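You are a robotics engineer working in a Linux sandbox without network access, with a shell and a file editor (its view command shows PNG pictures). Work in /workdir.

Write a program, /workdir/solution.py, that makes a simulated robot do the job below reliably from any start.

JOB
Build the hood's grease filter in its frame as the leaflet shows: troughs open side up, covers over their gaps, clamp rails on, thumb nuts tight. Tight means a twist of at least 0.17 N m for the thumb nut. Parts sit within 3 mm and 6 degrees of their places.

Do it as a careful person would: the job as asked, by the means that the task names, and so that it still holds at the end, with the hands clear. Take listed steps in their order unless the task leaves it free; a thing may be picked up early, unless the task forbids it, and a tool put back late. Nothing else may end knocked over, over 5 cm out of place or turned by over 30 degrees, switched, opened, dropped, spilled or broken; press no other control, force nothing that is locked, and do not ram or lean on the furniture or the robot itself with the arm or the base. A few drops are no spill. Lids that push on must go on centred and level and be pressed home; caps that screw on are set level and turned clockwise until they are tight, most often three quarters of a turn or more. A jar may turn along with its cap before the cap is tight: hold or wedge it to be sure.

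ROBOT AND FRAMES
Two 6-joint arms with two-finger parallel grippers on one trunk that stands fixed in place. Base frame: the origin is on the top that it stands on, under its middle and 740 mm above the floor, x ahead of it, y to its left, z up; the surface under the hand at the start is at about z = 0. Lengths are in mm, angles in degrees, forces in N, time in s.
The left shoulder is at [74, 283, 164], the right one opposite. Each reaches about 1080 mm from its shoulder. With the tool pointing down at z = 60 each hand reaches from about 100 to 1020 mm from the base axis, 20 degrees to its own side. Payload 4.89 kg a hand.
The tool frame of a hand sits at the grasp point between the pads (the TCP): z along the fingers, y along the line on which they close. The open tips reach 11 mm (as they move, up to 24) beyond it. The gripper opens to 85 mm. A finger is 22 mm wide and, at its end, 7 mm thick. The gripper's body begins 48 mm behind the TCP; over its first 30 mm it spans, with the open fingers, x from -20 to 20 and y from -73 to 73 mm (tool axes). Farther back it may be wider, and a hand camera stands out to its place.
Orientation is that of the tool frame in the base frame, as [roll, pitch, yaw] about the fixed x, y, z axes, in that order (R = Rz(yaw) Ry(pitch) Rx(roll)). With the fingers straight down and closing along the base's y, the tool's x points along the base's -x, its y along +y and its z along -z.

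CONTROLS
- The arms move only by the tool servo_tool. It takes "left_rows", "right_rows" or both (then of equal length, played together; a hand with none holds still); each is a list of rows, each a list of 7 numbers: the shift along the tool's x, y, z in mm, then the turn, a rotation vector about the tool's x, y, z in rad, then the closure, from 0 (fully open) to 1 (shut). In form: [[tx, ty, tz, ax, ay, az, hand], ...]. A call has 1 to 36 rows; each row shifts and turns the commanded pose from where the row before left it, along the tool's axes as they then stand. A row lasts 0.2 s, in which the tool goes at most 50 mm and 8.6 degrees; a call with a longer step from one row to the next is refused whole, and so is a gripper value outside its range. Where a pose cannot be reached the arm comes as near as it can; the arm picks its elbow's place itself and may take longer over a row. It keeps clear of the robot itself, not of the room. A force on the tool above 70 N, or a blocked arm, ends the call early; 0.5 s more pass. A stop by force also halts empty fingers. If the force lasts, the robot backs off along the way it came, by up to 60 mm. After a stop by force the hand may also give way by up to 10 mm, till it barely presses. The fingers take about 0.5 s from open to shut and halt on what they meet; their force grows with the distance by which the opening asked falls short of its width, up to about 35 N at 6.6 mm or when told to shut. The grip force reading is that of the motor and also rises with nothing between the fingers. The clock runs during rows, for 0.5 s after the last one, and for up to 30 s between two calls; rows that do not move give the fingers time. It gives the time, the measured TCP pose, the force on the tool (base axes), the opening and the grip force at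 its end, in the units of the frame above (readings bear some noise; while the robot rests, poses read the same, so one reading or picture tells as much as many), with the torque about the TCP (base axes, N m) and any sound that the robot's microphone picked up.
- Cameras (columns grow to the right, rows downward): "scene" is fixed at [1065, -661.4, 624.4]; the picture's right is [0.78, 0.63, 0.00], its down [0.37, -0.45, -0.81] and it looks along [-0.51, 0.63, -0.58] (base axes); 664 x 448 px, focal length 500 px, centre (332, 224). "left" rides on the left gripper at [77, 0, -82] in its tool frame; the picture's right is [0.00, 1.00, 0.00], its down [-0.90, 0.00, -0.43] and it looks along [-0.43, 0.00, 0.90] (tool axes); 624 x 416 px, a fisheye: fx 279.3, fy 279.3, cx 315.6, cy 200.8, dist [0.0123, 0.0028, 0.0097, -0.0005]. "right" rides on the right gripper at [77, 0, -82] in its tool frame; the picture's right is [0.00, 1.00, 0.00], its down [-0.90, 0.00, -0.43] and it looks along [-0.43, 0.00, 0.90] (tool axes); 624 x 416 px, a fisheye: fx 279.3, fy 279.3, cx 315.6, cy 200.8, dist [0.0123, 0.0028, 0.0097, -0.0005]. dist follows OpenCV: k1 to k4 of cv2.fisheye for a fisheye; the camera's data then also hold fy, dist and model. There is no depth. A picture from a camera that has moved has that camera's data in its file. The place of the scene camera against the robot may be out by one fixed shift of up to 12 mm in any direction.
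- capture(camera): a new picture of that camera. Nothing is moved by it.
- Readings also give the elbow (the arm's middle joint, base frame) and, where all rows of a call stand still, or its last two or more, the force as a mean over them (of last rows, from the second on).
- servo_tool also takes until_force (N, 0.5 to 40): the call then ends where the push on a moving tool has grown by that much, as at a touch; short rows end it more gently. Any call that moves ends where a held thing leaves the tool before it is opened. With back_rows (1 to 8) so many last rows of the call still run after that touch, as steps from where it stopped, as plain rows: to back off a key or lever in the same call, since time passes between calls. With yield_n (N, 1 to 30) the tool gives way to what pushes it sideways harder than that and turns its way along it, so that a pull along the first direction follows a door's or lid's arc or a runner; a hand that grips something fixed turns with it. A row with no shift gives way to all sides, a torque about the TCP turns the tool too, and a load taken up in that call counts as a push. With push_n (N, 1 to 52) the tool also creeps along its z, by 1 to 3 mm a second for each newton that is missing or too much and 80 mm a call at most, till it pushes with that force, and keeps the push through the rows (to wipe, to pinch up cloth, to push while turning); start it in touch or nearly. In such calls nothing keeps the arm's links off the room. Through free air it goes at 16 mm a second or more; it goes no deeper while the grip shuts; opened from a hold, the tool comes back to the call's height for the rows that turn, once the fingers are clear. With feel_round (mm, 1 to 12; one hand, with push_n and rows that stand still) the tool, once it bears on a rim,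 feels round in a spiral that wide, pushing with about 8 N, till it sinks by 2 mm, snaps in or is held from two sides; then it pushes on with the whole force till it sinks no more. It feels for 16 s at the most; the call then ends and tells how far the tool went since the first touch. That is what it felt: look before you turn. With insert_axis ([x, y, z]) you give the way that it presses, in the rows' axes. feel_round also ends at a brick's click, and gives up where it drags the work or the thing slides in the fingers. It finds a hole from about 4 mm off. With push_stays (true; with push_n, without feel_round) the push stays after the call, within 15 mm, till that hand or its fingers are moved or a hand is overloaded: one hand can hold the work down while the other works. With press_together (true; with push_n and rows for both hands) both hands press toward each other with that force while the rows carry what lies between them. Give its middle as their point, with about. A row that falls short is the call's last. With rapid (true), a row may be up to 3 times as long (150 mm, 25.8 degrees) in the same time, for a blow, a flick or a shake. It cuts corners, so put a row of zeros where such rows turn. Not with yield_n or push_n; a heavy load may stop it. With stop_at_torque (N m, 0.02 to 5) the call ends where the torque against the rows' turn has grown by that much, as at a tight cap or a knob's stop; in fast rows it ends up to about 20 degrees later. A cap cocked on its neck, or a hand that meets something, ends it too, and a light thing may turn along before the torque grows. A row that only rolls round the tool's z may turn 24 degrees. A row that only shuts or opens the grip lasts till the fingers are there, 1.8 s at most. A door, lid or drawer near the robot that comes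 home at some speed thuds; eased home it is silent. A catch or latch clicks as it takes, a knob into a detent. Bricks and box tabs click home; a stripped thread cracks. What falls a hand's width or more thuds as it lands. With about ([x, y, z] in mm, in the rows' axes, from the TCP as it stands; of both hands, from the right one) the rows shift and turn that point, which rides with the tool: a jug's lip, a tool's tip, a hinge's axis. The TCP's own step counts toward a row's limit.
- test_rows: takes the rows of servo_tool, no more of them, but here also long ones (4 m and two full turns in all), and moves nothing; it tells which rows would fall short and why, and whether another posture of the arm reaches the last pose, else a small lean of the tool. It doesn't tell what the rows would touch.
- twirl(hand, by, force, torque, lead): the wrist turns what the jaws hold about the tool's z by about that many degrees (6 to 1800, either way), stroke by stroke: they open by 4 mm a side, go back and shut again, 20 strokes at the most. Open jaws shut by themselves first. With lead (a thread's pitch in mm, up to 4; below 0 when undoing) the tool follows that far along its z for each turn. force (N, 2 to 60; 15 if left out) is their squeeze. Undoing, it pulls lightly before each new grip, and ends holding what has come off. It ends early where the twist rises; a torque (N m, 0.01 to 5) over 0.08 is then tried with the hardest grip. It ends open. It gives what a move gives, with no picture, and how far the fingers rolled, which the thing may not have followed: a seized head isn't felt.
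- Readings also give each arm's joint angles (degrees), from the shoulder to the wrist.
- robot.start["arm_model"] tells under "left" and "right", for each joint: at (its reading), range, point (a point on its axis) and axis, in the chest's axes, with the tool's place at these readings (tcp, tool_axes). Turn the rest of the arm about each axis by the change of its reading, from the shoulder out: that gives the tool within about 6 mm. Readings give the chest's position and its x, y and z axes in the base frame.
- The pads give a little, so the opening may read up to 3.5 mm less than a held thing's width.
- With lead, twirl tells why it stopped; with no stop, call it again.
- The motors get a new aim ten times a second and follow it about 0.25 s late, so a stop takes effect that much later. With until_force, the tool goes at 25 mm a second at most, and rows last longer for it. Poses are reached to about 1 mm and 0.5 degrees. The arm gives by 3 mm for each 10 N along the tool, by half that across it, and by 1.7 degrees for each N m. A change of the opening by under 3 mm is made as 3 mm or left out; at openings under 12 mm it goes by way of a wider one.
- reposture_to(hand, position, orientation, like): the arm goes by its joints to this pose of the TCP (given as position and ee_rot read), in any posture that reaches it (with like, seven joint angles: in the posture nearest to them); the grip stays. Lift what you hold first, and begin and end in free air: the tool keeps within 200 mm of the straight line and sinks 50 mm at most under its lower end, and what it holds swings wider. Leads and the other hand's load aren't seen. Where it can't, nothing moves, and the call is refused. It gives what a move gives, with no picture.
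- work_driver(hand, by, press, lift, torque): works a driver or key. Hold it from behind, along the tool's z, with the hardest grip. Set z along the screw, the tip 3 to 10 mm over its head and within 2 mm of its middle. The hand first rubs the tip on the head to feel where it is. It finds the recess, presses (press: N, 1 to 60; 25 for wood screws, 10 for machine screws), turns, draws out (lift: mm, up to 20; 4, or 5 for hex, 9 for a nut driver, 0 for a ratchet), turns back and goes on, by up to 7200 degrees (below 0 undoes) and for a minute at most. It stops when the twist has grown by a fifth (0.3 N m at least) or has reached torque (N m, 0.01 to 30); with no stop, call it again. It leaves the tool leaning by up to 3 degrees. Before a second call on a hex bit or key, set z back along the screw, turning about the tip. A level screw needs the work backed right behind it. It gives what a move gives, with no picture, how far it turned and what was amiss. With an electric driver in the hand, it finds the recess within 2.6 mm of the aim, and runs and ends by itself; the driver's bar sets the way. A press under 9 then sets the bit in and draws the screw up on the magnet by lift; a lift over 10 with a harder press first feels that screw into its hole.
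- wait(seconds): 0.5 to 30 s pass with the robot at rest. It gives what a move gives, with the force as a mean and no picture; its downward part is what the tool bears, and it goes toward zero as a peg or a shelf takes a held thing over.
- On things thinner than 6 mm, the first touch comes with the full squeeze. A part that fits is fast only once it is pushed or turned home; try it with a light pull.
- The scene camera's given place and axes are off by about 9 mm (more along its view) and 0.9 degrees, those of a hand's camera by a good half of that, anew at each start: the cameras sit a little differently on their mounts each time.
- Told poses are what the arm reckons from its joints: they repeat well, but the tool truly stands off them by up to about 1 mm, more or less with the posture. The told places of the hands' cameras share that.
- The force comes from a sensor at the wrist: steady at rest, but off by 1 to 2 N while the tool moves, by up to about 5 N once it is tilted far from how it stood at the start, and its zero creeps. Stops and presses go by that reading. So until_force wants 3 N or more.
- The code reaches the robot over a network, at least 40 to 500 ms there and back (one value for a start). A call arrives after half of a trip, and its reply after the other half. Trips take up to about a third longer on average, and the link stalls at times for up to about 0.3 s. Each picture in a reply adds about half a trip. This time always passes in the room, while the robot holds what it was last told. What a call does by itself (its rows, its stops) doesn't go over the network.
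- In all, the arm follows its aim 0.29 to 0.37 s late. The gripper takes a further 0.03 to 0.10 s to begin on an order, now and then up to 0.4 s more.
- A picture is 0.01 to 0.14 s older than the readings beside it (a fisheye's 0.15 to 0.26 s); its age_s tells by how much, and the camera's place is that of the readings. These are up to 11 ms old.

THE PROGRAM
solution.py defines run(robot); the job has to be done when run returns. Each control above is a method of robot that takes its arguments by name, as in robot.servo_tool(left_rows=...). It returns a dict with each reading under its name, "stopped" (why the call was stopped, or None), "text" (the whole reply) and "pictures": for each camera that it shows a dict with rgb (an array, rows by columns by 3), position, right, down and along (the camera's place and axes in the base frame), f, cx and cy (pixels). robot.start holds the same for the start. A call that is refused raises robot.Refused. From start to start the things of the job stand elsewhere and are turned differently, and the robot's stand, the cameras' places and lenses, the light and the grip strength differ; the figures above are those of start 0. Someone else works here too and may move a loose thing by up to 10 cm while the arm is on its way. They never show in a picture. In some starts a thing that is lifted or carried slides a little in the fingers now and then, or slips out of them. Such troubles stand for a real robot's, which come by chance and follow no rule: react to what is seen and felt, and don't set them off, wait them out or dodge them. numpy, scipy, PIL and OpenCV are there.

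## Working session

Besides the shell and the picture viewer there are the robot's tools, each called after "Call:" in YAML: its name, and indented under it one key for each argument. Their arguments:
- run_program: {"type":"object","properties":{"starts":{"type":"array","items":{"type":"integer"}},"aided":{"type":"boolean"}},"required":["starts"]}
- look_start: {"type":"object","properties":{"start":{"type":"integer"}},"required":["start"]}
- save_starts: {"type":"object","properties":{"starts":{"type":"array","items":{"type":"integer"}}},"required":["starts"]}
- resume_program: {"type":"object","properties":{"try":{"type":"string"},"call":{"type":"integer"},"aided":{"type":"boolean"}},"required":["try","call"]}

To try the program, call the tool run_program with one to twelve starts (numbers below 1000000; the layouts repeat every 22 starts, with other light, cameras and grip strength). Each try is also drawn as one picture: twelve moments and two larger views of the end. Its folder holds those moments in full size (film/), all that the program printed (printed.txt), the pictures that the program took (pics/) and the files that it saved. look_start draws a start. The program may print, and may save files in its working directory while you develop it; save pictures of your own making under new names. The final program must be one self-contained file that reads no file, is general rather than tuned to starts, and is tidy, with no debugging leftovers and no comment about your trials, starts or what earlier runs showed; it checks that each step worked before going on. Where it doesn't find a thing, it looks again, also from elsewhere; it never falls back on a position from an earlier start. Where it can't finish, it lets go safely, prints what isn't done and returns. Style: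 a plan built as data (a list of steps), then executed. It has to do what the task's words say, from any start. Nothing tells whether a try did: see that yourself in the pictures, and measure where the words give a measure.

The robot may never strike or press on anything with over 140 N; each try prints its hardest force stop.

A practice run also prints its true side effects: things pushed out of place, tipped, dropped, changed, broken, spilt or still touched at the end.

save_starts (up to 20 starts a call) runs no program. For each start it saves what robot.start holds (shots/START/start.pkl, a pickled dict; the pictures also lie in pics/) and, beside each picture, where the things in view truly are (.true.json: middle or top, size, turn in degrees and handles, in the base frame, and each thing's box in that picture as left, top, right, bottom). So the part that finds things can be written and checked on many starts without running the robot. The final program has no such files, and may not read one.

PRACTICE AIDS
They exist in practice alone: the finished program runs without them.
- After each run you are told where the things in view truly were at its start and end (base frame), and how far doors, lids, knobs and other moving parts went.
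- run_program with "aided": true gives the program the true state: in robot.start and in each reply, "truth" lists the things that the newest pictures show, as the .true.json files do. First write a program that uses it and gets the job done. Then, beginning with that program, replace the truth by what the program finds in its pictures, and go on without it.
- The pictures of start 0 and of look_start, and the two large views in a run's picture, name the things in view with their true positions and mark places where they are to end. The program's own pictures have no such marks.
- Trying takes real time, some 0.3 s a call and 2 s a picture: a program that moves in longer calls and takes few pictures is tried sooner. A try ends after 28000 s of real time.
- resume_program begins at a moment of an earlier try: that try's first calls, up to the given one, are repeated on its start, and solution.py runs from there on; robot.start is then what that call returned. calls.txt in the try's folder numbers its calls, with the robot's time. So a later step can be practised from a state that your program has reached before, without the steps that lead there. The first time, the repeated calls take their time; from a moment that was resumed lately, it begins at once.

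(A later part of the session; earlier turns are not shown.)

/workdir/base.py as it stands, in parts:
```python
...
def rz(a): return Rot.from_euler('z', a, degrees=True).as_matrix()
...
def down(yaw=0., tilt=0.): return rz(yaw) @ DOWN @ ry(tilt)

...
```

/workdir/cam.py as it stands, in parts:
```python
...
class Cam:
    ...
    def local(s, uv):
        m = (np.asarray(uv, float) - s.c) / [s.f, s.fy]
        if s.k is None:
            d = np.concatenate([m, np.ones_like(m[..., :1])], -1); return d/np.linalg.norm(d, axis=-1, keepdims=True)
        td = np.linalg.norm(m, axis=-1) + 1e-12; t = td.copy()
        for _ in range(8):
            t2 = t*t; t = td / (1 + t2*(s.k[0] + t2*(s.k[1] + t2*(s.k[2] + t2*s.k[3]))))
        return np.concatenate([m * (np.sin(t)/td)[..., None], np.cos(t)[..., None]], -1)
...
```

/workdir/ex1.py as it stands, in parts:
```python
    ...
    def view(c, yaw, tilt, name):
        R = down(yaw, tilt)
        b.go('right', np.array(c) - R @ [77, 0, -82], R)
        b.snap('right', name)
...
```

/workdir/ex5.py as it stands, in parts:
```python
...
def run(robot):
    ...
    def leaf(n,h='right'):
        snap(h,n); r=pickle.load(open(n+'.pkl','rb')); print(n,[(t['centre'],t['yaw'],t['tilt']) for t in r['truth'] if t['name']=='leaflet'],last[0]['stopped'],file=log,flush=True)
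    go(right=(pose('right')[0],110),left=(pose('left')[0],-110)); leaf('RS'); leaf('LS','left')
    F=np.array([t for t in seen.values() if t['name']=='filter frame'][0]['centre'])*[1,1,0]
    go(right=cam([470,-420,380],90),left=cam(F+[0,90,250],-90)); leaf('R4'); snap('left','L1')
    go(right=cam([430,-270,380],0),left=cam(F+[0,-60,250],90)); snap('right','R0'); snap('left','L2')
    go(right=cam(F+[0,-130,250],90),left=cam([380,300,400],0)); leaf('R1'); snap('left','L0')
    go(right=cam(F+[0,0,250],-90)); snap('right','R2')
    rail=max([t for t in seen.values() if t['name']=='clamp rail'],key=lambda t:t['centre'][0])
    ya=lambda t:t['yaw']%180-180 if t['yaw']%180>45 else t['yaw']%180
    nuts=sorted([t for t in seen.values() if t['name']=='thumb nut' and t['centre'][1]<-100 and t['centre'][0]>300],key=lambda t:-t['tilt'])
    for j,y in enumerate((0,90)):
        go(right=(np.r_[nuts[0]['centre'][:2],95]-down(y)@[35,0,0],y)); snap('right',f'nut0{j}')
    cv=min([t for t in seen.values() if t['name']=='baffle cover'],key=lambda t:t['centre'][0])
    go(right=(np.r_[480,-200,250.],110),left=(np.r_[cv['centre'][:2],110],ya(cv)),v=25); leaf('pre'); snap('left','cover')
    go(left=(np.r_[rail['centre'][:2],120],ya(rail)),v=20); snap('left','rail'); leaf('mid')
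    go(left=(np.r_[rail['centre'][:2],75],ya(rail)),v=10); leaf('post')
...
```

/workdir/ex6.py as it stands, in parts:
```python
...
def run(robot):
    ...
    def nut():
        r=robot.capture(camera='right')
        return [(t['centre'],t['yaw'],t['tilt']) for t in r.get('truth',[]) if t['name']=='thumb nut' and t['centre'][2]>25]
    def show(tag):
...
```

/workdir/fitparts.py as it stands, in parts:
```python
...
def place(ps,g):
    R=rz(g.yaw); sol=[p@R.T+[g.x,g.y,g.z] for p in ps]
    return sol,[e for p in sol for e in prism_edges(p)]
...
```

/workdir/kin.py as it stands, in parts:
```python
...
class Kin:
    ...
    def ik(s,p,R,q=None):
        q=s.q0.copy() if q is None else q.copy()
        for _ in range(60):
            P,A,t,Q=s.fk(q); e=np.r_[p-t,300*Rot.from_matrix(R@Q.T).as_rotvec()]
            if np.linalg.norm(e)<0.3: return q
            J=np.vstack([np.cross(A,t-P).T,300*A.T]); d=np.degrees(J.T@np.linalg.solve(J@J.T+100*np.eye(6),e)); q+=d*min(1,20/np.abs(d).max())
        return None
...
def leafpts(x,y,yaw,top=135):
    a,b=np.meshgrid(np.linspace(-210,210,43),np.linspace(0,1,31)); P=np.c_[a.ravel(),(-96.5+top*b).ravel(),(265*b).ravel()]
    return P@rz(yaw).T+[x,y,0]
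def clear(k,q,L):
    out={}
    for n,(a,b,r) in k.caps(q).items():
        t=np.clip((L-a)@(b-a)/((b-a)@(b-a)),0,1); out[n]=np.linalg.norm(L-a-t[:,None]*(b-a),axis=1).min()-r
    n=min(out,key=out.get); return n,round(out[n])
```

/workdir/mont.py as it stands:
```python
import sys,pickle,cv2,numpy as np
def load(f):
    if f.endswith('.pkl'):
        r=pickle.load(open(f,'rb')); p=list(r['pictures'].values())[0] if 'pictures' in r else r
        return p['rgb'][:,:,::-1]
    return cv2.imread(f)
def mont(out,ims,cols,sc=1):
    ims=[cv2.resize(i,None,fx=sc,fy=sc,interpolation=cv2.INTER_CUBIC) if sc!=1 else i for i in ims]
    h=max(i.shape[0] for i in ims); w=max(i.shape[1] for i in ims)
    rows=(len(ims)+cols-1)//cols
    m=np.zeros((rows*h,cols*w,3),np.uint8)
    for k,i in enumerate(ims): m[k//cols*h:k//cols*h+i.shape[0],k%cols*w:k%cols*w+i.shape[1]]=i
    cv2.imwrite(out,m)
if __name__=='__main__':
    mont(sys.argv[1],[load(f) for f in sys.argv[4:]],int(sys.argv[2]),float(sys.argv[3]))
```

```bash
cd /workdir; cat > t.py <<'EOF'
import json,glob,pickle,numpy as np
from kin import *
LF={0:(182,70,83),3:(179,67,91),5:(183,67,96),6:(179,46,89),8:(177,117,89),9:(187,-10,91),10:(185,-19,91),11:(210,59,85),12:(185,81,92),14:(184,-24,92),15:(187,37,85),18:(174,-23,94)}
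for s in range(22):
    T={}
    for f in glob.glob(f'shots/{s}/pics/*.true.json'):
        t=json.load(open(f)); t=t if isinstance(t,list) else t.get('things',t)
        for x in t:
            if 'centre' in x: T[(x['name'],tuple(x['centre']))]=x
    T=list(T.values())
    lf=[x for x in T if 'leaf' in x['name']]
    if lf: LF[s]=(*lf[0]['centre'][:2],lf[0]['yaw'])
    fr=[x for x in T if 'frame' in x['name']][0]
    if s not in LF: print(s,fr['centre'][:2],fr['yaw'],[ (int(x['centre'][0]),int(x['centre'][1]),x['tilt']) for x in T if 'nut' in x['name']]); continue
    st=pickle.load(open(f'shots/{s}/start.pkl','rb')); K={h:Kin(st,h) for h in('left','right')}; L=leafpts(*LF[s],153)
    def c(h,p,yaw=0):
        q=K[h].ik(np.array(p,float),down(yaw)); return 'x' if q is None else min(99,clear(K[h],q,L)[1])
    F=np.r_[fr['centre'][:2],0];R=rz(fr['yaw'])
    studs=[F+R@[a*121,b*95,62] for a in(1,-1) for b in(1,-1)]
    print(s,LF[s],'fr',fr['centre'][:2],fr['yaw'],'studs R',[c('right',p) for p in studs],'L',[c('left',p) for p in studs],'tr R',[c('right',F+R@[0,v,28]) for v in(90,-90)],'cov L',[c('left',F+R@[0,v,40]) for v in(60,-60)],'rail L',[c('left',F+R@[u,0,77]) for u in(121,-121)],'R',[c('right',F+R@[u,0,77]) for u in(121,-121)])
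    print('    nuts',[(int(x['centre'][0]),int(x['centre'][1]),x['tilt'],c('right',np.r_[x['centre'][:2],30]),c('left',np.r_[x['centre'][:2],30])) for x in T if 'nut' in x['name']],'railpick',[c('left',np.r_[x['centre'][:2],52]) for x in T if 'rail' in x['name']])
EOF
python3 t.py
```

```text
0 (182, 70, 83) fr [507.0, 16.0] 95.0 studs R [83, 49, 99, 88] L [82, 22, 80, 13] tr R [92, 71] cov L [70, 31] rail L [55, 51] R [79, 99]
    nuts [(654, -439, 90, 79, 'x'), (584, -480, 0, 80, 'x'), (684, -52, 0, 75, -17), (624, -180, 0, 92, -15)] railpick [-17, -2]
1 [501.0, 8.0] 91.0 [(638, -239, 0), (648, -456, 0), (671, -111, 0), (583, -447, 0)]
2 [470.0, 10.0] 89.0 [(524, -493, 0), (594, -504, 0), (659, 20, 0), (692, -351, 0)]
3 (179, 67, 91) fr [450.0, -4.0] 175.0 studs R [21, 38, 91, 63] L [21, 38, 10, 4] tr R [99, 91] cov L [44, 37] rail L [37, 13] R [37, 85]
    nuts [(534, -474, 0, 82, 'x'), (658, -313, 0, 91, 'x'), (614, -454, 0, 83, 'x'), (669, -179, 0, 78, -48)] railpick [-37, -28]
4 [487.0, 7.0] 95.0 [(674, -128, 0), (641, -265, 0), (433, -429, 8), (612, -456, 0)]
5 (183.0, 67.0, 96.0) fr [487.0, 105.0] 91.0 studs R [93, 15, 74, 84] L [23, -26, 50, -6] tr R [71, 54] cov L [28, -7] rail L [1, 25] R [65, 99]
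    nuts [(683, -290, 90, 86, 'x'), (685, -151, 0, 73, -46), (656, 72, 0, 38, -35), (419, -334, 0, 99, 13)] railpick [-29, -29]
6 (179, 46, 89) fr [438.0, 18.0] 0.0 studs R [45, 71, 18, 21] L [15, 18, 18, 21] tr R [77, 93] cov L [50, 54] rail L [22, 27] R [65, 27]
    nuts [(703, -318, 180, 72, 'x'), (613, -203, 0, 65, -26), (625, -400, 0, 66, 'x'), (626, -140, 0, 59, -18)] railpick [-22, -12]
7 [522.0, 12.0] 93.0 [(699, -57, 0), (671, -295, 0), (638, -222, 0), (674, -393, 0)]
8 (177.0, 117.0, 89.0) fr [466.0, 96.0] 89.0 studs R [68, 61, 68, 99] L [46, -4, 68, 17] tr R [55, 99] cov L [52, 17] rail L [24, 49] R [95, 99]
    nuts [(645, 22, 0, 99, -17), (470, -328, 53, 99, -4), (693, -255, 0, 99, 'x'), (682, 183, 0, 50, -36)] railpick [-49, -46]
9 (187, -10, 91) fr [485.0, 11.0] 90.0 studs R [78, 14, 74, 31] L [78, 42, 74, 20] tr R [63, 21] cov L [80, 42] rail L [68, 58] R [53, 62]
    nuts [(489, -451, 50, 22, 'x'), (673, -13, 0, -8, 2), (682, 83, 0, -27, 14), (655, -107, 0, 5, -14)] railpick [35, 39]
10 (185, -19, 91) fr [466.0, 16.0] 93.0 studs R [58, 20, 65, 28] L [58, 53, 65, 30] tr R [49, 22] cov L [81, 53] rail L [80, 67] R [58, 60]
    nuts [(501, -495, 0, 11, 'x'), (583, -460, 0, 20, 'x'), (535, -162, 50, 27, 21), (648, -123, 0, 0, -11)] railpick [49, 47]
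11 (210, 59, 85) fr [495.0, 110.0] 90.0 studs R [51, 5, 69, 79] L [51, 32, 69, 47] tr R [48, 47] cov L [79, 51] rail L [62, 84] R [52, 99]
    nuts [(468, -388, 0, 84, -35), (663, 26, 0, 49, 13), (394, -62, 57, 52, 52), (674, 158, 0, 6, 7)] railpick [-8, 1]
12 (185, 81, 92) fr [502.0, 56.0] 87.0 studs R [99, 38, 82, 98] L [40, -10, 64, 5] tr R [79, 72] cov L [43, 9] rail L [18, 39] R [76, 99]
    nuts [(651, -368, 0, 99, 'x'), (678, -262, 53, 99, 'x'), (687, -62, 0, 75, -35), (352, -179, 0, 46, 46)] railpick [-50, -39]
13 [480.0, 3.0] 88.0 [(692, -355, 0), (684, -214, 0), (662, -35, 0), (538, -490, 0)]
14 (184, -24, 92) fr [476.0, 15.0] 82.0 studs R [76, 12, 54, 31] L [91, 49, 54, 32] tr R [60, 21] cov L [88, 51] rail L [72, 71] R [48, 64]
    nuts [(202, -282, 0, 6, -15), (664, -467, 0, 16, 'x'), (678, -194, 56, -7, -35), (665, -86, 0, -8, 0)] railpick [53, 53]
15 (187, 37, 85) fr [472.0, 46.0] -91.0 studs R [64, 70, 22, 56] L [35, 70, 29, 56] tr R [45, 51] cov L [43, 82] rail L [72, 61] R [89, 58]
    nuts [(388, -389, 0, 52, 14), (643, -409, 0, 56, 'x'), (651, 8, 0, 33, 1), (564, -431, 0, 53, 'x')] railpick [-10, 2]
16 [465.0, 14.0] 3.0 [(615, -428, 8), (668, -298, 0), (645, -350, 0), (651, 49, 0)]
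17 [469.0, -2.0] 86.0 [(621, -222, 0), (374, -459, 0), (689, -406, 0), (686, -94, 0)]
18 (174, -23, 94) fr [456.0, 18.0] 94.0 studs R [64, 24, 64, 28] L [64, 52, 64, 28] tr R [51, 24] cov L [83, 51] rail L [75, 60] R [61, 60]
    nuts [(675, -107, 0, -12, -4), (497, -163, 0, 33, 26), (625, -463, 0, 15, 'x'), (643, -23, 0, -6, 17)] railpick [49, 49]
19 [449.0, 7.0] 85.0 [(681, -389, 50), (644, -82, 0), (629, -333, 0), (653, -452, 0)]
20 [484.0, 10.0] 94.0 [(668, -459, 0), (463, -472, 0), (620, -361, 0), (665, -68, 0)]
21 [454.0, -32.0] 86.0 [(628, -400, 0), (634, -185, 0), (668, -271, 0), (655, -78, 0)]
```

```bash
cd /workdir; ls runs/010_start0/pics runs/008_start0/pics | head -30; cat runs/010_start0/pics/$(ls runs/010_start0/pics | grep json | head -1) | cut -c1-900; grep -n "def fingermask" -A12 ba.py; python3 -c "
import pickle;d=pickle.load(open('shots/0/start.pkl','rb'));print(d.keys());print(d['arm_model']['left']);print({k:v for k,v in d['pictures']['left'].items() if k!='rgb'})"; df -h /workdir | tail -1
```

```text
runs/008_start0/pics:
000_left.json
000_left.png
000_right.json
000_right.png
000_scene.json
000_scene.png
002_right.json
002_right.png
003_left.json
003_left.png
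006_right.json
006_right.png
007_left.json
007_left.png
009_right.json
009_right.png
010_left.json
010_left.png
013_right.json
013_right.png
014_left.json
014_left.png
017_right.json
017_right.png
019_right.json
019_right.png
022_right.json
022_right.png
024_right.json
{"position": [451.2, 334.1, 388.1], "right": [-0.0012, 1.0, -0.0003], "down": [0.903, 0.0011, 0.4297], "along": [0.4297, 0.0003, -0.903], "f": 279.3, "cx": 315.6, "cy": 200.8, "fy": 279.3, "dist": [0.0123, 0.0028, 0.0097, -0.0005], "model": "fisheye", "age_s": 0.22}
6:def fingermask(c):
7-    g=cv2.cvtColor(c.rgb,cv2.COLOR_RGB2GRAY); m=np.ones(g.shape,np.uint8)
8-    cv2.fillPoly(m,[np.array([[0,416],[60,335],[150,315],[192,258],[232,258],[232,385],[410,385],[410,258],[452,258],[495,315],[580,335],[624,416]])],0)
9-    yy,xx=np.mgrid[:416,:624]; m[np.hypot(xx-c.c[0],yy-c.c[1])>300]=0
10-    return m
11-def feats(c,ctr,half=260,res=0.7):
12-    n=int(2*half/res); o=[ctr[0]-half,ctr[1]-half,0]
13-    im,uv=c.ortho(o,[res,0,0],[0,res,0],n,n,cv2.INTER_CUBIC)
14-    m=cv2.remap(fingermask(c),uv[...,0],uv[...,1],cv2.INTER_NEAREST); m=cv2.erode(m,np.ones((15,15)))
15-    g=cv2.cvtColor(im,cv2.COLOR_RGB2GRAY)
16-    return g,m,o
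17-def match(ca,cb,ctr,res=0.7):
18-    ga,ma,o=feats(ca,ctr); gb,mb,_=feats(cb,ctr); m=ma&mb
dict_keys(['stopped', 'text', 'clock', 'left_position', 'left_ee_rot', 'left_wrist_force', 'left_wrist_torque', 'left_width', 'left_grip_force', 'left_joint angles', 'left_elbow', 'right_position', 'right_ee_rot', 'right_wrist_force', 'right_wrist_torque', 'right_width', 'right_grip_force', 'right_joint angles', 'right_elbow', 'chest position', 'chest axes', 'pictures', 'arm_model'])
{'at': [-5.91, -4.46, 0.0, 100.18, 95.67, 89.99, -5.95], 'range': [[-170.0, 170.0], [-95.0, 112.0], [0.0, 0.0], [2.0, 164.0], [-66.0, 273.0], [-170.0, 170.0], [-175.0, 175.0]], 'point': [[60.0, 420.0, 0.0], [74.2, 282.7, 0.0], [74.2, 282.7, 0.0], [27.9, 409.6, 423.7], [415.8, 449.8, 384.6], [428.9, 323.5, 384.6], [528.3, 333.7, 284.6]], 'axis': [[0.0, 0.0, -1.0], [-0.103, 0.9947, 0.0], [0.0, 0.0, 0.0], [-0.103, 0.9947, 0.0], [0.103, -0.9947, 0.0], [0.9947, 0.103, -0.0009], [0.0009, 0.0002, 1.0]], 'slides': [False, False, False, False, False, False, False], 'tcp': [528.2, 333.7, 142.5], 'tool_axes': [[-1.0, 0.0007, 0.0009], [0.0007, 1.0, -0.0002], [-0.0009, -0.0002, -1.0]]}
{'position': array([451.2, 334.1, 388.1]), 'right': array([-1.2e-03,  1.0e+00, -3.0e-04]), 'down': array([0.903 , 0.0011, 0.4297]), 'along': array([ 4.297e-01,  3.000e-04, -9.030e-01]), 'f': 279.3, 'cx': 315.6, 'cy': 200.8, 'fy': 279.3, 'dist': array([ 0.0123,  0.0028,  0.0097, -0.0005]), 'model': 'fisheye', 'age_s': 0.22}
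/dev/vda        252G  2.0G   80G   3% /
```

```bash
cd /workdir; python3 mont.py view/a.png 3 0.8 runs/008_start{5,10}/{R0,R1,L0}.pkl runs/007_start{6,14}/{R0,R2,L0}.pkl
```

```text
(no output)
```

View /workdir/view/a.png

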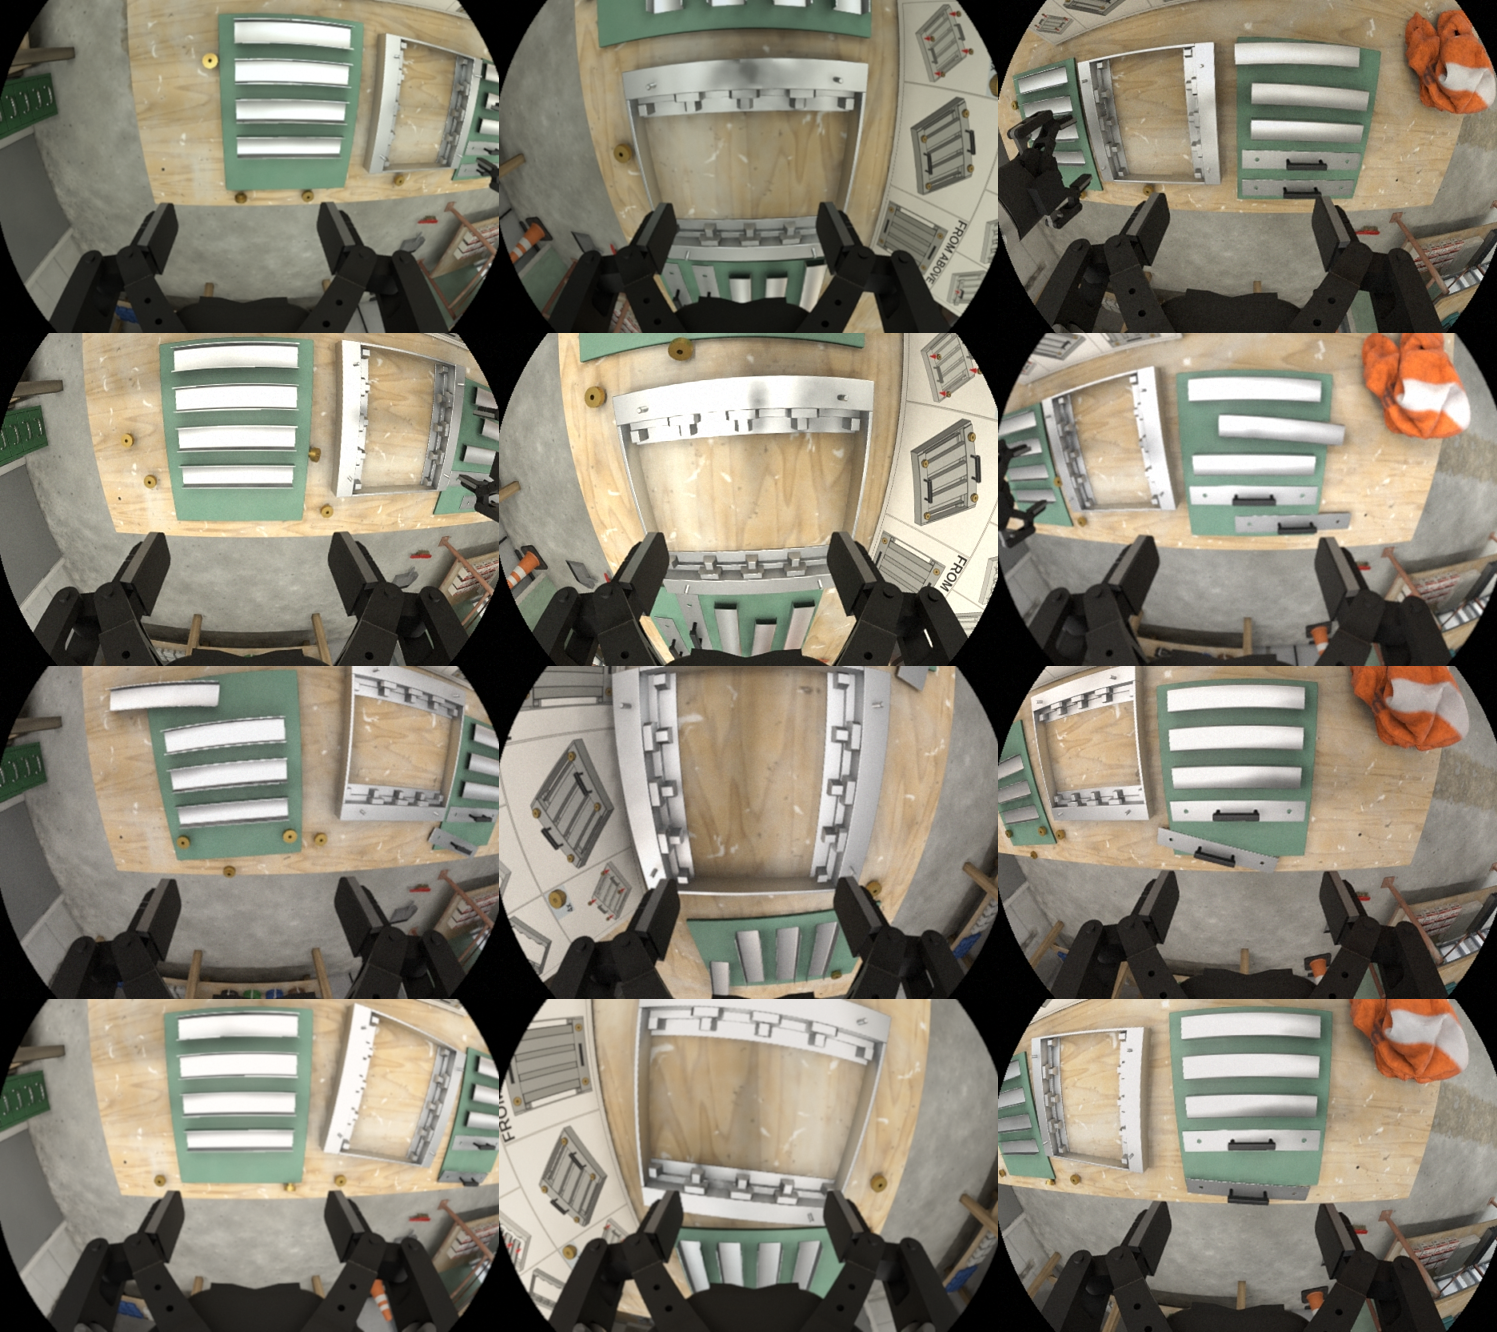

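```bash
mkdir -p /workdir/src; cd /workdir/src; cat > a_geometry.py <<'EOF'
"""Builds the hood's grease filter: four troughs, three covers, two clamp rails, four thumb nuts.

Things are found by fitting edge models to the hand cameras' pictures.
Poses are 4 x 4 matrices in the base frame; lengths are in mm and angles in degrees.
"""
import itertools
from dataclasses import dataclass, field

import cv2
import numpy as np
from numpy.linalg import inv, norm
from scipy.spatial import ConvexHull
from scipy.spatial.transform import Rotation


# ---------------------------------------------------------------- poses

def shift(x=0.0, y=0.0, z=0.0):
    pose = np.eye(4)
    pose[:3, 3] = x, y, z
    return pose


def turn(x=0.0, y=0.0, z=0.0):
    """The rotation with this rotation vector."""
    pose = np.eye(4)
    pose[:3, :3] = cv2.Rodrigues(np.radians([x, y, z], dtype=float))[0]
    return pose


def nudge(six):
    return shift(*six[:3]) @ turn(*six[3:6])


def apply(pose, points):
    return np.asarray(points, float) @ pose[:3, :3].T + pose[:3, 3]


def rotation_vector(pose):
    return Rotation.from_matrix(pose[:3, :3]).as_rotvec(degrees=True)


def heading(vector):
    return np.degrees(np.arctan2(vector[1], vector[0]))


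def tilt(pose):
    return np.degrees(np.arccos(np.clip(pose[2, 2], -1, 1)))


def levelled(pose):
    return shift(*pose[:3, 3]) @ turn(z=heading(pose[:3, 0]))


def gap(a, b):
    return norm(a[:3, 3] - b[:3, 3])


DOWN = turn(y=180)


# ---------------------------------------------------------------- models of the things

def prism(profile, x0, x1):
    return np.array([[x, y, z] for x in (x0, x1) for y, z in profile], float)


def box(x0, x1, y0, y1, z0, z1):
    return prism([(y0, z0), (y1, z0), (y1, z1), (y0, z1)], x0, x1)


def ring(x, y, radius, z, count):
    """Points on a level circle, and its tangents there."""
    angle = np.arange(count) * 2 * np.pi / count
    out = np.c_[np.cos(angle), np.sin(angle), np.zeros(count)]
    return out * radius + [x, y, z], np.cross([0, 0, 1], out)


def line(a, b, spacing):
    """Points along a straight edge, and its tangents there."""
    a, b = np.asarray(a, float), np.asarray(b, float)
    count = max(1, round(norm(b - a) / spacing))
    return a + np.outer((np.arange(count) + 0.5) / count, b - a), np.tile((b - a) / norm(b - a), (count, 1))


def rectangle(half_x, half_y, z, end_z=None):
    end_z = z if end_z is None else end_z
    return ([((-half_x, s * half_y), (half_x, s * half_y), z) for s in (1, -1)]
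            + [((s * half_x, -half_y), (s * half_x, half_y), end_z) for s in (1, -1)])


class Shape:
    """A union of prisms and upright rods (x, y, radius, bottom, top), with holes (x, y, radius, height)."""

    def __init__(self, name, prisms=(), rods=(), holes=(), outline=(), spacing=4.0):
        self.name, self.rods, self.outline = name, rods, outline
        solids = list(prisms) + [np.vstack([ring(x, y, r, z, 12)[0] for z in ends]) for x, y, r, *ends in rods]
        self.corners = np.vstack(solids)
        self.middle = (self.corners.min(0) + self.corners.max(0)) / 2
        self.solids = [np.unique(ConvexHull(solid).equations.round(5), axis=0) for solid in solids]
        edges = []
        for corners in prisms:
            n = len(corners) // 2
            for i in range(n):
                j = (i + 1) % n
                edges += [line(corners[i], corners[j], spacing / 2), line(corners[n + i], corners[n + j], spacing / 2),
                          line(corners[i], corners[n + i], spacing)]
        edges = [self._creases(*edge) for edge in edges]
        edges += [ring(x, y, r, z, max(12, round(3 * r))) for x, y, r, *ends in rods for z in ends]
        edges += [ring(x, y, r, z, 16) for x, y, r, z in holes]
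        self.points, self.tangents = (np.vstack(part) for part in zip(*edges))

    def _creases(self, points, tangents):
        """Drops the points of an edge that lie inside the union or on one of its flat faces."""
        a = np.cross(tangents[0], [0, 0, 1] if abs(tangents[0, 2]) < 0.9 else [1, 0, 0])
        a /= norm(a)
        b = np.cross(tangents[0], a)
        inside = sum(self.distance(points + 0.4 * (a * np.cos(t) + b * np.sin(t))) < 0
                     for t in np.radians(np.arange(22.5, 360, 45)))
        keep = (inside != 4) & (inside != 8)
        return points[keep], tangents[keep]

    def distance(self, points):
        """About how far the points are outside (below 0: inside)."""
        return np.min([(points @ faces[:, :3].T + faces[:, 3]).max(1) for faces in self.solids], axis=0)

    def hides(self, points, eye):
        hidden = np.zeros(len(points), bool)
        for faces in self.solids:
            start = points @ faces[:, :3].T + faces[:, 3] + 0.15
            rate = (faces[:, :3] @ eye + faces[:, 3] + 0.15) - start
            with np.errstate(divide="ignore", invalid="ignore"):
                cross = -start / rate
            hidden |= np.where(rate < 0, cross, 0).max(1).clip(0) < np.where(rate >= 0, cross, 1).min(1).clip(None, 1)
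        return hidden

    def edges(self, eye):
        """Points and tangents of the edges, with the flanks of the rods as the eye sees them."""
        edges = [(self.points, self.tangents)]
        for x, y, radius, bottom, top in self.rods:
            away = np.hypot(eye[0] - x, eye[1] - y)
            if away > 2 * radius:
                for side in (1, -1):
                    angle = np.arctan2(eye[1] - y, eye[0] - x) + side * np.arccos(radius / away)
                    at = x + radius * np.cos(angle), y + radius * np.sin(angle)
                    edges.append(line((*at, bottom), (*at, top), 2.0))
        return (np.vstack(part) for part in zip(*edges))


def frame_prisms():
    def wedge(y, half, top_half, bottom, knee, top):
        return [(y - half, bottom), (y + half, bottom), (y + half, knee),
                (y + top_half, top), (y - top_half, top), (y - half, knee)]

    half = [box(109.3, 140.7, -133.6, 133.6, 0, 32), box(-109.3, 109.3, 129.4, 133.6, 0, 32),
            box(80.4, 99.5, -129.4, 129.4, 0, 3), box(99.5, 109.3, -129.4, 129.4, 0, 10)]
    half += [prism(wedge(y, 9, 5, 3, 12, 19.7), 86.2, 99.5) for y in (-120, -60, 0, 60, 120)]
    half += [prism(wedge(y, 16, 12.7, 10, 25, 29), 99.5, 109.3) for y in (-60, 0, 60)]
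    return half + [corners * [-1, -1, 1] for corners in half]


def channel(name, half_length, floor):
    walls = [box(-half_length, half_length, y, y + 1.5, 0, 18) for y in (-20, 18.5)]
    return Shape(name, walls + [box(-half_length, half_length, -18.5, 18.5, floor, floor + 1.5)],
                 outline=rectangle(half_length, 19.5, 18, floor + 1.5))


STUDS = [(x, y) for x in (121, -121) for y in (95, -95)]
FRAME = Shape("frame", frame_prisms(), rods=[(x, y, 3, 32, 48) for x, y in STUDS], spacing=6.0,
              outline=rectangle(140.7, 133, 32) + rectangle(109.3, 133, 32)[2:])
TROUGH = channel("trough", 98, 0)
COVER = channel("cover", 108, 16.5)
RAIL = Shape("clamp rail", [box(-125, 125, -20, 20, 0, 2.5), box(-40, 40, -5.2, 5.2, 24.5, 34.5)],
             rods=[(x, 0, 3.5, 2.5, 24.5) for x in (33, -33)], holes=[(x, 0, 4.5, 2.5) for x in (95, -95)],
             outline=rectangle(125, 20, 2.5) + rectangle(40, 5.5, 32)[:2])
NUT = Shape("thumb nut", rods=[(0, 0, 7, 0, 6), (0, 0, 12.5, 6, 15)], holes=[(0, 0, 3.25, 0), (0, 0, 3.25, 15)])
LEAFLET = Shape("leaflet", [prism([(0, 0), (153, 265), (154, 264.5), (1, -0.5)], -210, 210)], spacing=12.0)


@dataclass(eq=False)
class Thing:
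    shape: Shape
    pose: np.ndarray

    @property
    def middle(self):
        return apply(self.pose, self.shape.middle)

    def distance(self, points):
        return self.shape.distance(apply(inv(self.pose), points))


def fingertip(width):
    """How far the fingers reach beyond the TCP at this opening."""
    return np.interp(width, [13, 26, 43, 60, 85], [24, 23.7, 22, 18.9, 10.9])


def hand_boxes(width):
    """Boxes round the fingers and the gripper's body, in the tool frame."""
    tip, inner = fingertip(width), width / 2
    finger = [box(-11, 11, inner, inner + 7.5, tip - 38, tip), box(-14, 14, inner, inner + 20, -60, tip - 30),
              box(-19, 19, inner, inner + 38, -70, tip - 52)]
    return finger + [corners * [1, -1, 1] for corners in finger] + [box(-22, 22, -73, 73, -80, -48)]
EOF
cat > b_vision.py <<'EOF'


# ---------------------------------------------------------------- vision

class View:
    """A picture of a hand's fisheye camera. mount corrects the camera's told place."""

    def __init__(self, picture, mount, tool, width):
        self.image = cv2.GaussianBlur(np.asarray(picture["rgb"], np.float32), (0, 0), 0.6)
        self.focal = np.array([picture["f"], picture.get("fy", picture["f"])])
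        self.centre = np.array([picture["cx"], picture["cy"]])
        self.lens = np.r_[np.asarray(picture["dist"])[::-1], 1.0]
        axes = np.array([picture["right"], picture["down"], picture["along"]], float).T
        self.told = shift(*picture["position"])
        self.told[:3, :3] = Rotation.from_matrix(axes).as_matrix()
        self.pose = self.told @ mount
        self.clear = np.zeros(self.image.shape[:2], np.uint8)
        cv2.circle(self.clear, self.centre.astype(int).tolist(), 305, 1, -1)
        for corners in hand_boxes(width):
            self.blank(apply(tool, corners))

    def blank(self, corners):
        """Leaves out the pixels that a convex solid covers."""
        pixels = self.project((corners[:, None] + corners[None]).reshape(-1, 3) / 2)
        hull = cv2.convexHull(pixels.clip(-2000, 2000).astype(np.int32))
        cv2.fillConvexPoly(self.clear, hull, 0)
        cv2.polylines(self.clear, [hull], True, 0, 5)

    def pixels(self, local):
        """Where points given in the camera's own frame show."""
        off = np.hypot(local[..., 0], local[..., 1]) + 1e-9
        angle = np.arctan2(off, local[..., 2])
        return local[..., :2] * (angle * np.polyval(self.lens, angle ** 2) / off)[..., None] * self.focal + self.centre

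    def project(self, points):
        return self.pixels(apply(inv(self.pose), points))

    def sample(self, pixels):
        """The colours at these pixels, and whether each is in plain view."""
        grid = pixels.astype(np.float32).reshape(len(pixels), -1, 2)
        colours = cv2.remap(self.image, grid, None, cv2.INTER_LINEAR, borderMode=cv2.BORDER_REPLICATE)
        clear = cv2.remap(self.clear, grid, None, cv2.INTER_NEAREST)
        return colours.reshape(*pixels.shape[:-1], 3), clear.reshape(pixels.shape[:-1]) > 0

    def from_above(self, centre, z, half, scale):
        """The level square round centre at height z as a map: rows along x, columns along y."""
        steps = np.arange(-half, half, scale, dtype=np.float32)
        x, y = np.meshgrid(steps + centre[0], steps + centre[1], indexing="ij")
        return self.sample(self.project(np.dstack([x, y, np.full_like(x, z)])))

    def visible(self, shape, local, others):
        """The edge points and tangents in view of a shape at the pose local in the camera's frame."""
        eye = inv(local)[:3, 3]
        points, tangents = shape.edges(eye)
        keep = self.sample(self.pixels(apply(local, points)))[1]
        points, tangents = points[keep], tangents[keep]
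        keep = ~shape.hides(points, eye)
        for other in others:
            inside = inv(other.pose) @ self.pose
            keep &= ~other.shape.hides(apply(inside @ local, points), inside[:3, 3])
        return points[keep], tangents[keep]

    def match(self, points, tangents, local, reach):
        """Looks across each edge point for a change of colour: its pixel, the normal, the offset, if found."""
        pixels = self.pixels(apply(local, points))
        along = self.pixels(apply(local, points + 0.5 * tangents)) - pixels
        along /= norm(along, axis=1, keepdims=True) + 1e-9
        normal = along[:, ::-1] * [-1, 1]
        steps = np.arange(-reach - 1, reach + 1.01, 0.5)
        grid = (pixels[:, None, None] + normal[:, None, None] * steps[:, None, None]
                + along[:, None, None] * np.array([-1.2, 0, 1.2])[:, None])
        colours, clear = self.sample(grid)
        profile = colours.mean(2)
        slope = norm(profile[:, 2:] - profile[:, :-2], axis=2) * clear[:, 1:-1, 1]
        before, here, after = slope[:, :-2], slope[:, 1:-1], slope[:, 2:]
        steps = steps[2:-2]
        peaks = np.where((here >= before) & (here >= after) & (here > 7), np.sqrt(here), 0)
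        rows, best = np.arange(len(points)), (peaks * np.exp(-(steps / reach) ** 2)).argmax(1)
        before, here, after = before[rows, best], here[rows, best], after[rows, best]
        offset = steps[best] + (0.25 * (before - after) / (before - 2 * here + after - 1e-6)).clip(-0.3, 0.3)
        return pixels + normal * offset[:, None], normal, offset, peaks[rows, best] > 0


@dataclass
class Fit:
    """How well a model agrees with the pictures: the share of its lengthwise and its other edges that show."""
    change: np.ndarray
    lengthwise: float = 0.0
    crosswise: float = 0.0
    share: float = 0.0
    pose: np.ndarray = None

    def holds(self, least=0.45):
        return self.share > least and min(self.lengthwise, self.crosswise) > 0.6 * least


def register(shape, views, locals_of, spread, reaches, others=()):
    """Finds the parameters for which the shape's edges fall on those in the views.

    locals_of gives the shape's pose in each camera's frame for some parameters; spread is how far
    each parameter is expected to be from zero, and reaches how far to look in each round, in pixels.
    """
    spread = np.asarray(spread, float)
    change = np.zeros(len(spread))
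    for index, reach in enumerate(reaches):
        if index in (0, 2):
            edges = [view.visible(shape, local, others) for view, local in zip(views, locals_of(change))]
        used = [i for i, (points, _) in enumerate(edges) if len(points) > 8]
        if not used:
            return Fit(change)
        now = locals_of(change)
        matches = {i: views[i].match(*edges[i], now[i], reach) for i in used}
        found = np.concatenate([matches[i][3] for i in used])

        def misses(parameters):
            then = locals_of(parameters)
            return np.concatenate([((views[i].pixels(apply(then[i], edges[i][0])) - matches[i][0]) * matches[i][1]).sum(1)
                                   for i in used])

        miss = misses(change)
        slopes = np.array([misses(change + step) - miss for step in np.eye(len(change)) * 0.01]).T / 0.01
        step = np.zeros(len(change))
        for scale in (reach, reach / 2, reach / 3, reach / 4):
            weighted = slopes.T * found / (1 + ((miss + slopes @ step) / scale) ** 2)
            step = np.linalg.solve(weighted @ slopes + np.diag(spread ** -2), -weighted @ miss - change / spread ** 2)
        change = change + step
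    hit = found & (abs(miss + slopes @ step) < 0.8)
    lengthwise = abs(np.concatenate([edges[i][1][:, 0] for i in used])) > 0.9
    return Fit(change, hit[lengthwise].sum() / max(lengthwise.sum(), 4),
               hit[~lengthwise].sum() / max((~lengthwise).sum(), 8), hit.mean())


def refine(shape, pose, views, spread, reaches=(6, 4, 3, 2, 1.5), others=()):
    """Fits a shape near a pose; spread is given along and about the shape's own axes."""
    pivot = shift(*shape.middle)
    before = [inv(view.pose) @ pose @ pivot for view in views]

    def locals_of(change):
        moved = nudge(change) @ shift(*-shape.middle)
        return [local @ moved for local in before]

    fit = register(shape, views, locals_of, spread, reaches, others)
    fit.pose = pose @ pivot @ nudge(fit.change) @ inv(pivot)
    return fit


def edge_directions(view, centre, z, half, scale):
    """A map of the edges at height z: the direction of each as a doubled angle, with a length up to 1."""
    image, clear = view.from_above(centre, z, half, scale)
    dx, dy = (cv2.Sobel(image, -1, *order, scale=1 / 8) for order in ((0, 1), (1, 0)))
    xx, yy, xy = (cv2.blur(np.einsum("ijk,ijk->ij", a, b), (3, 3)) for a, b in ((dx, dx), (dy, dy), (dx, dy)))
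    weight = clear / (xx + yy + 40)
    return ((yy - xx) * weight).astype(np.float32), (-2 * xy * weight).astype(np.float32)


def sweep(view, shape, centre, half, z, count, scale=2.0):
    """The level poses within half of centre at which the shape's outline best fits the view."""
    margin = int(max(np.hypot(*end) for *ends, _ in shape.outline for end in ends) / scale) + 2
    size = int(2 * half / scale)
    maps = {level: edge_directions(view, centre, z + level, (size / 2 + margin) * scale, scale)
            for level in {side[2] for side in shape.outline}}
    sides = [(line((*a, 0), (*b, 0), np.clip(np.hypot(*np.subtract(b, a)) / 12, 8, None)), level)
             for a, b, level in shape.outline]
    best, best_yaw = np.zeros((size, size), np.float32), np.zeros((size, size), np.float32)
    for yaw in np.arange(0, 180, 2.0):
        turned, scores = turn(z=yaw), []
        for (points, tangents), level in sides:
            doubled = np.radians(2 * (yaw + heading(tangents[0])))
            response = cv2.addWeighted(maps[level][0], np.cos(doubled), maps[level][1], np.sin(doubled), 0)
            cells = (apply(turned, points)[:, :2] / scale).round().astype(int) + margin
            scores.append(sum(response[i:i + size, j:j + size] for i, j in cells) / len(cells))
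        score = (sum(scores) / len(scores) + np.minimum.reduce(scores)) / 2
        best_yaw[score > best] = yaw
        np.maximum(best, score, out=best)
    poses = []
    for _ in range(count):
        i, j = np.unravel_index(best.argmax(), best.shape)
        if best[i, j] < 0.25:
            break
        poses.append(shift(centre[0] + (i - size / 2) * scale, centre[1] + (j - size / 2) * scale, z)
                     @ turn(z=best_yaw[i, j]))
        cv2.circle(best, (int(j), int(i)), round(12 / scale), 0, -1)
    return poses
EOF
cat > /workdir/dev.py <<'EOF'
import sys,glob,json,pickle,time,os
src=''.join(open(f).read() for f in sorted(glob.glob('/workdir/src/[a-z]_*.py')))
exec(compile(src,'sol','exec'))
np.set_printoptions(suppress=True,linewidth=200,precision=2)
from mont import mont
NOM=np.eye(4);NOM[:3,:3]=np.array([[0,1,0],[-.9027,0,-.4304],[-.4304,0,.9027]]).T;NOM[:3,3]=77,0,-81.8
def mkview(pic,mount=np.eye(4),width=85):
    v=View(pic,mount,np.eye(4),width); return View(pic,mount,v.told@inv(NOM),width)
def pk(f,mount=np.eye(4),width=None):
    r=pickle.load(open(f,'rb')); h,p=list(r['pictures'].items())[0]
    v=mkview(p,mount,width or r.get(h+'_width',85)); v.truth=r.get('truth',[]); v.hand=h; return v
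def draw(v,things,sc=2,crop=None,mask=False,others=()):
    im=v.image.clip(0,255).astype(np.uint8)[:,:,::-1].copy()
    if mask: im[v.clear==0,0]=140
    im=cv2.resize(im,None,fx=sc,fy=sc,interpolation=cv2.INTER_CUBIC)
    for k,t in enumerate(things):
        P,_=v.visible(t.shape,inv(v.pose)@t.pose,[o for o in list(things)+list(others) if o is not t])
        if len(P):
          for u in (v.project(apply(t.pose,P))+.5)*sc-.5: cv2.circle(im,(int(round(u[0])),int(round(u[1]))),0 if sc>3 else 1,[(0,0,255),(255,0,0),(255,0,255),(0,160,0)][k%4],-1)
    return im if crop is None else im[max(0,crop[1]*sc):crop[3]*sc,max(0,crop[0]*sc):crop[2]*sc]
def show(p): return '(%.1f %.1f %.1f yaw %.1f tilt %.1f)'%(*p[:3,3],heading(p[:3,0]),tilt(p))
def truth(s):
    T={}
    for f in glob.glob(f'/workdir/shots/{s%22}/pics/*.true.json'):
        t=json.load(open(f)); t=t if isinstance(t,list) else t.get('things',t)
        for x in t:
            if 'centre' in x: T[(x['name'],tuple(x['centre']))]=x
    return list(T.values())
RUNS={int(d.split('start')[1]):d for d in sorted(glob.glob('/workdir/runs/00[78]_*'))}
EOF
cd /workdir; cat > t.py <<'EOF'
from dev import *
for s,d in sorted(RUNS.items()):
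    T=truth(s); fr=[x for x in T if 'frame' in x['name']][0]
    print(s,fr['centre'],fr['yaw'])
    for n in ('R0','R1','R2','L0','L1','L2'):
        v=pk(f'{d}/{n}.pkl'); t=time.time()
        c=sweep(v,FRAME,(480,40),130,0,3); t1=time.time()-t
        fs=[refine(FRAME,p,[v],[10,10,8,1,1,3]) for p in c]
        if not fs: print('   ',n,'none'); continue
        k=int(np.argmax([f.share for f in fs])); f=fs[k]
        print('   ',n,k,show(f.pose),np.round([f.share for f in fs],2),'%.2f %.2f'%(t1,time.time()-t))
EOF
python3 t.py
```

```text
0 [507.0, 16.0, 24.0] 95.0
    R0 0 (508.9 16.4 5.3 yaw 95.3 tilt 0.1) [0.81 0.26 0.57] 0.07 0.23
    R1 0 (507.4 -13.4 5.9 yaw 95.4 tilt 1.0) [0.27 0.24 0.19] 0.07 0.21
    R2 0 (507.9 13.6 6.0 yaw 95.2 tilt 0.3) [0.82 0.15] 0.07 0.15
    L0 0 (502.7 13.1 -0.9 yaw 95.2 tilt 0.1) [0.72 0.36 0.44] 0.07 0.21
    L1 0 (503.6 20.3 -0.5 yaw 95.3 tilt 0.2) [0.78 0.48 0.28] 0.07 0.21
    L2 0 (509.5 11.5 -0.7 yaw 95.3 tilt 0.2) [0.78 0.27 0.2 ] 0.07 0.22
3 [450.0, -4.0, 24.0] 175.0
    R0 0 (455.0 -8.2 0.0 yaw 174.6 tilt 0.4) [0.67 0.31 0.29] 0.07 0.22
    R1 1 (453.6 -2.0 2.7 yaw 174.5 tilt 0.7) [0.34 0.74 0.28] 0.07 0.20
    R2 0 (446.1 -6.8 1.0 yaw 174.5 tilt 1.0) [0.77 0.46] 0.06 0.15
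    L0 1 (447.2 -4.6 9.9 yaw 175.3 tilt 0.4) [0.29 0.87 0.25] 0.07 0.23
    L1 1 (452.0 0.4 7.8 yaw 175.2 tilt 0.3) [0.19 0.82 0.17] 0.07 0.22
    L2 2 (447.2 -8.9 -1.2 yaw 175.5 tilt 3.2) [0.4 0.2 0.4] 0.07 0.21
5 [487.0, 105.0, 24.0] 91.0
    R0 0 (492.4 100.0 -10.3 yaw 91.4 tilt 0.3) [0.76 0.47 0.48] 0.07 0.21
    R1 2 (489.7 69.6 -1.6 yaw 95.3 tilt 3.9) [0.13 0.13 0.14] 0.07 0.21
    R2 none
    L0 0 (479.0 99.1 -11.2 yaw 89.9 tilt 1.0) [0.75 0.42 0.24] 0.07 0.22
    L1 0 (480.3 105.7 -9.1 yaw 90.1 tilt 0.5) [0.76 0.14 0.19] 0.07 0.22
    L2 0 (488.3 134.5 -5.7 yaw 89.9 tilt 0.4) [0.26] 0.07 0.13
6 [438.0, 18.0, 24.0] 0.0
    R0 0 (440.8 17.2 2.1 yaw 0.2 tilt 0.6) [0.75 0.56 0.25] 0.07 0.22
    R1 0 (437.0 21.3 5.2 yaw 0.2 tilt 0.8) [0.76 0.29 0.22] 0.07 0.22
    R2 2 (440.7 -46.2 5.7 yaw 0.3 tilt 0.8) [0.57 0.21 0.57] 0.07 0.21
    L0 0 (444.1 17.8 -8.0 yaw -0.3 tilt 0.3) [0.8  0.46 0.3 ] 0.07 0.22
    L1 0 (436.9 12.1 -6.9 yaw -0.1 tilt 0.3) [0.82 0.36 0.24] 0.07 0.22
    L2 0 (438.7 24.4 -6.7 yaw -0.4 tilt 0.1) [0.81 0.18 0.26] 0.07 0.22
8 [466.0, 96.0, 24.0] 89.0
    R0 0 (464.9 92.8 -5.3 yaw 88.8 tilt 0.3) [0.73 0.49 0.26] 0.06 0.20
    R1 0 (466.9 51.8 0.5 yaw 88.8 tilt 1.8) [0.23 0.21 0.16] 0.07 0.21
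    R2 0 (463.0 99.1 -4.9 yaw 88.8 tilt 0.1) [0.78] 0.07 0.10
    L0 0 (463.0 92.2 1.1 yaw 88.4 tilt 0.1) [0.8  0.48 0.26] 0.07 0.23
    L1 0 (461.5 96.3 2.6 yaw 88.4 tilt 0.4) [0.82 0.48 0.42] 0.07 0.22
    L2 0 (468.5 125.8 2.7 yaw 88.7 tilt 0.9) [0.29 0.23 0.25] 0.07 0.22
9 [485.0, 11.0, 24.0] 90.0
    R0 0 (483.4 8.4 0.9 yaw 90.1 tilt 0.3) [0.87 0.53 0.3 ] 0.07 0.22
    R1 0 (488.4 10.5 2.1 yaw 90.1 tilt 0.2) [0.84 0.71 0.51] 0.07 0.22
    R2 0 (482.6 -17.2 2.1 yaw 90.2 tilt 0.4) [0.31 0.28 0.16] 0.07 0.23
    L0 0 (479.9 6.9 5.1 yaw 90.3 tilt 0.6) [0.76 0.3  0.44] 0.07 0.21
    L1 1 (482.9 16.2 3.3 yaw 90.3 tilt 0.5) [0.31 0.78 0.25] 0.06 0.20
    L2 1 (487.6 37.2 3.6 yaw 90.2 tilt 0.2) [0.12 0.28 0.18] 0.06 0.22
10 [466.0, 16.0, 24.0] 93.0
    R0 0 (461.4 11.4 2.4 yaw 93.1 tilt 0.3) [0.82 0.31 0.53] 0.07 0.21
    R1 0 (472.4 -20.8 5.3 yaw 93.0 tilt 0.4) [0.29 0.16 0.21] 0.07 0.22
    R2 0 (462.8 20.3 4.2 yaw 93.1 tilt 0.5) [0.82] 0.06 0.10
    L0 0 (459.2 7.8 2.4 yaw 92.8 tilt 0.6) [0.68 0.33 0.22] 0.06 0.21
    L1 0 (457.4 19.8 3.2 yaw 92.8 tilt 0.3) [0.73 0.44 0.19] 0.07 0.22
    L2 0 (471.8 44.1 3.0 yaw 92.8 tilt 0.4) [0.3  0.2  0.13] 0.06 0.21
11 [495.0, 110.0, 24.0] 90.0
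    R0 0 (499.0 114.8 -11.3 yaw 89.7 tilt 0.7) [0.84 0.34 0.5 ] 0.07 0.21
    R1 1 (478.4 75.1 0.5 yaw -0.7 tilt 2.5) [0.19 0.2  0.18] 0.07 0.21
    R2 1 (485.0 88.9 -1.3 yaw 178.1 tilt 1.8) [0.16 0.18] 0.07 0.16
    L0 0 (502.1 111.4 -5.8 yaw 90.0 tilt 0.3) [0.81 0.36 0.41] 0.07 0.22
    L1 0 (497.4 102.4 -4.7 yaw 90.1 tilt 0.2) [0.83 0.52 0.5 ] 0.07 0.21
    L2 0 (493.3 116.8 -4.7 yaw 90.0 tilt 0.2) [0.83 0.25 0.32] 0.07 0.22
12 [502.0, 56.0, 24.0] 87.0
    R0 0 (501.0 54.8 -3.6 yaw 88.1 tilt 0.3) [0.79 0.51 0.46] 0.07 0.21
    R1 0 (501.6 27.4 -3.6 yaw 88.1 tilt 0.5) [0.3  0.21 0.23] 0.07 0.21
    R2 0 (500.5 53.5 -4.1 yaw 88.2 tilt 0.2) [0.8] 0.07 0.10
    L0 0 (509.6 59.0 -12.8 yaw 87.8 tilt 0.3) [0.75 0.48 0.21] 0.07 0.22
    L1 2 (503.5 49.4 -9.3 yaw 87.8 tilt 0.2) [0.39 0.17 0.79] 0.07 0.22
    L2 2 (499.6 63.5 -9.1 yaw 87.7 tilt 0.4) [0.16 0.12 0.77] 0.06 0.21
14 [476.0, 15.0, 24.0] 82.0
    R0 0 (472.0 16.4 -11.9 yaw 82.4 tilt 0.8) [0.74 0.18 0.23] 0.06 0.22
    R1 0 (449.0 47.3 1.7 yaw 82.5 tilt 1.3) [0.2  0.15 0.13] 0.07 0.21
    R2 1 (482.3 4.9 0.9 yaw -0.8 tilt 2.1) [0.11 0.15 0.14] 0.07 0.22
    L0 0 (475.9 8.9 -3.5 yaw 81.7 tilt 0.2) [0.79 0.28 0.24] 0.07 0.22
    L1 0 (471.5 11.1 -4.0 yaw 81.7 tilt 0.1) [0.79 0.45 0.29] 0.07 0.21
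    L2 1 (481.5 17.2 -4.1 yaw 81.6 tilt 0.4) [0.3  0.8  0.25] 0.07 0.22
15 [472.0, 46.0, 24.0] -91.0
    R0 0 (467.3 48.3 8.5 yaw 89.2 tilt 0.3) [0.79 0.6  0.25] 0.07 0.21
    R1 0 (469.0 13.1 2.8 yaw 92.5 tilt 2.0) [0.17 0.17 0.15] 0.07 0.21
    R2 0 (474.4 49.8 8.4 yaw 89.2 tilt 0.1) [0.8] 0.07 0.10
    L0 0 (463.3 50.6 3.9 yaw 89.2 tilt 0.5) [0.76 0.28 0.3 ] 0.07 0.22
    L1 0 (475.7 52.1 6.2 yaw 89.3 tilt 0.3) [0.82 0.3  0.55] 0.07 0.22
    L2 1 (469.4 73.3 2.9 yaw 87.1 tilt 1.5) [0.14 0.19 0.12] 0.06 0.21
18 [456.0, 18.0, 24.0] 94.0
    R0 0 (451.5 13.6 -6.5 yaw 93.7 tilt 0.8) [0.82 0.26 0.23] 0.07 0.22
    R1 0 (457.9 12.7 -2.1 yaw 93.7 tilt 0.8) [0.81 0.25 0.48] 0.07 0.22
    R2 0 (454.1 -9.4 -2.1 yaw 93.5 tilt 0.7) [0.28 0.18 0.15] 0.07 0.21
    L0 1 (463.0 23.0 -6.3 yaw 94.6 tilt 0.3) [0.81 0.81 0.35] 0.07 0.21
    L1 0 (461.2 13.1 -4.3 yaw 94.6 tilt 0.3) [0.83 0.51 0.28] 0.07 0.21
    L2 2 (451.0 22.6 -4.2 yaw 94.5 tilt 0.3) [0.3  0.23 0.84] 0.07 0.21
```

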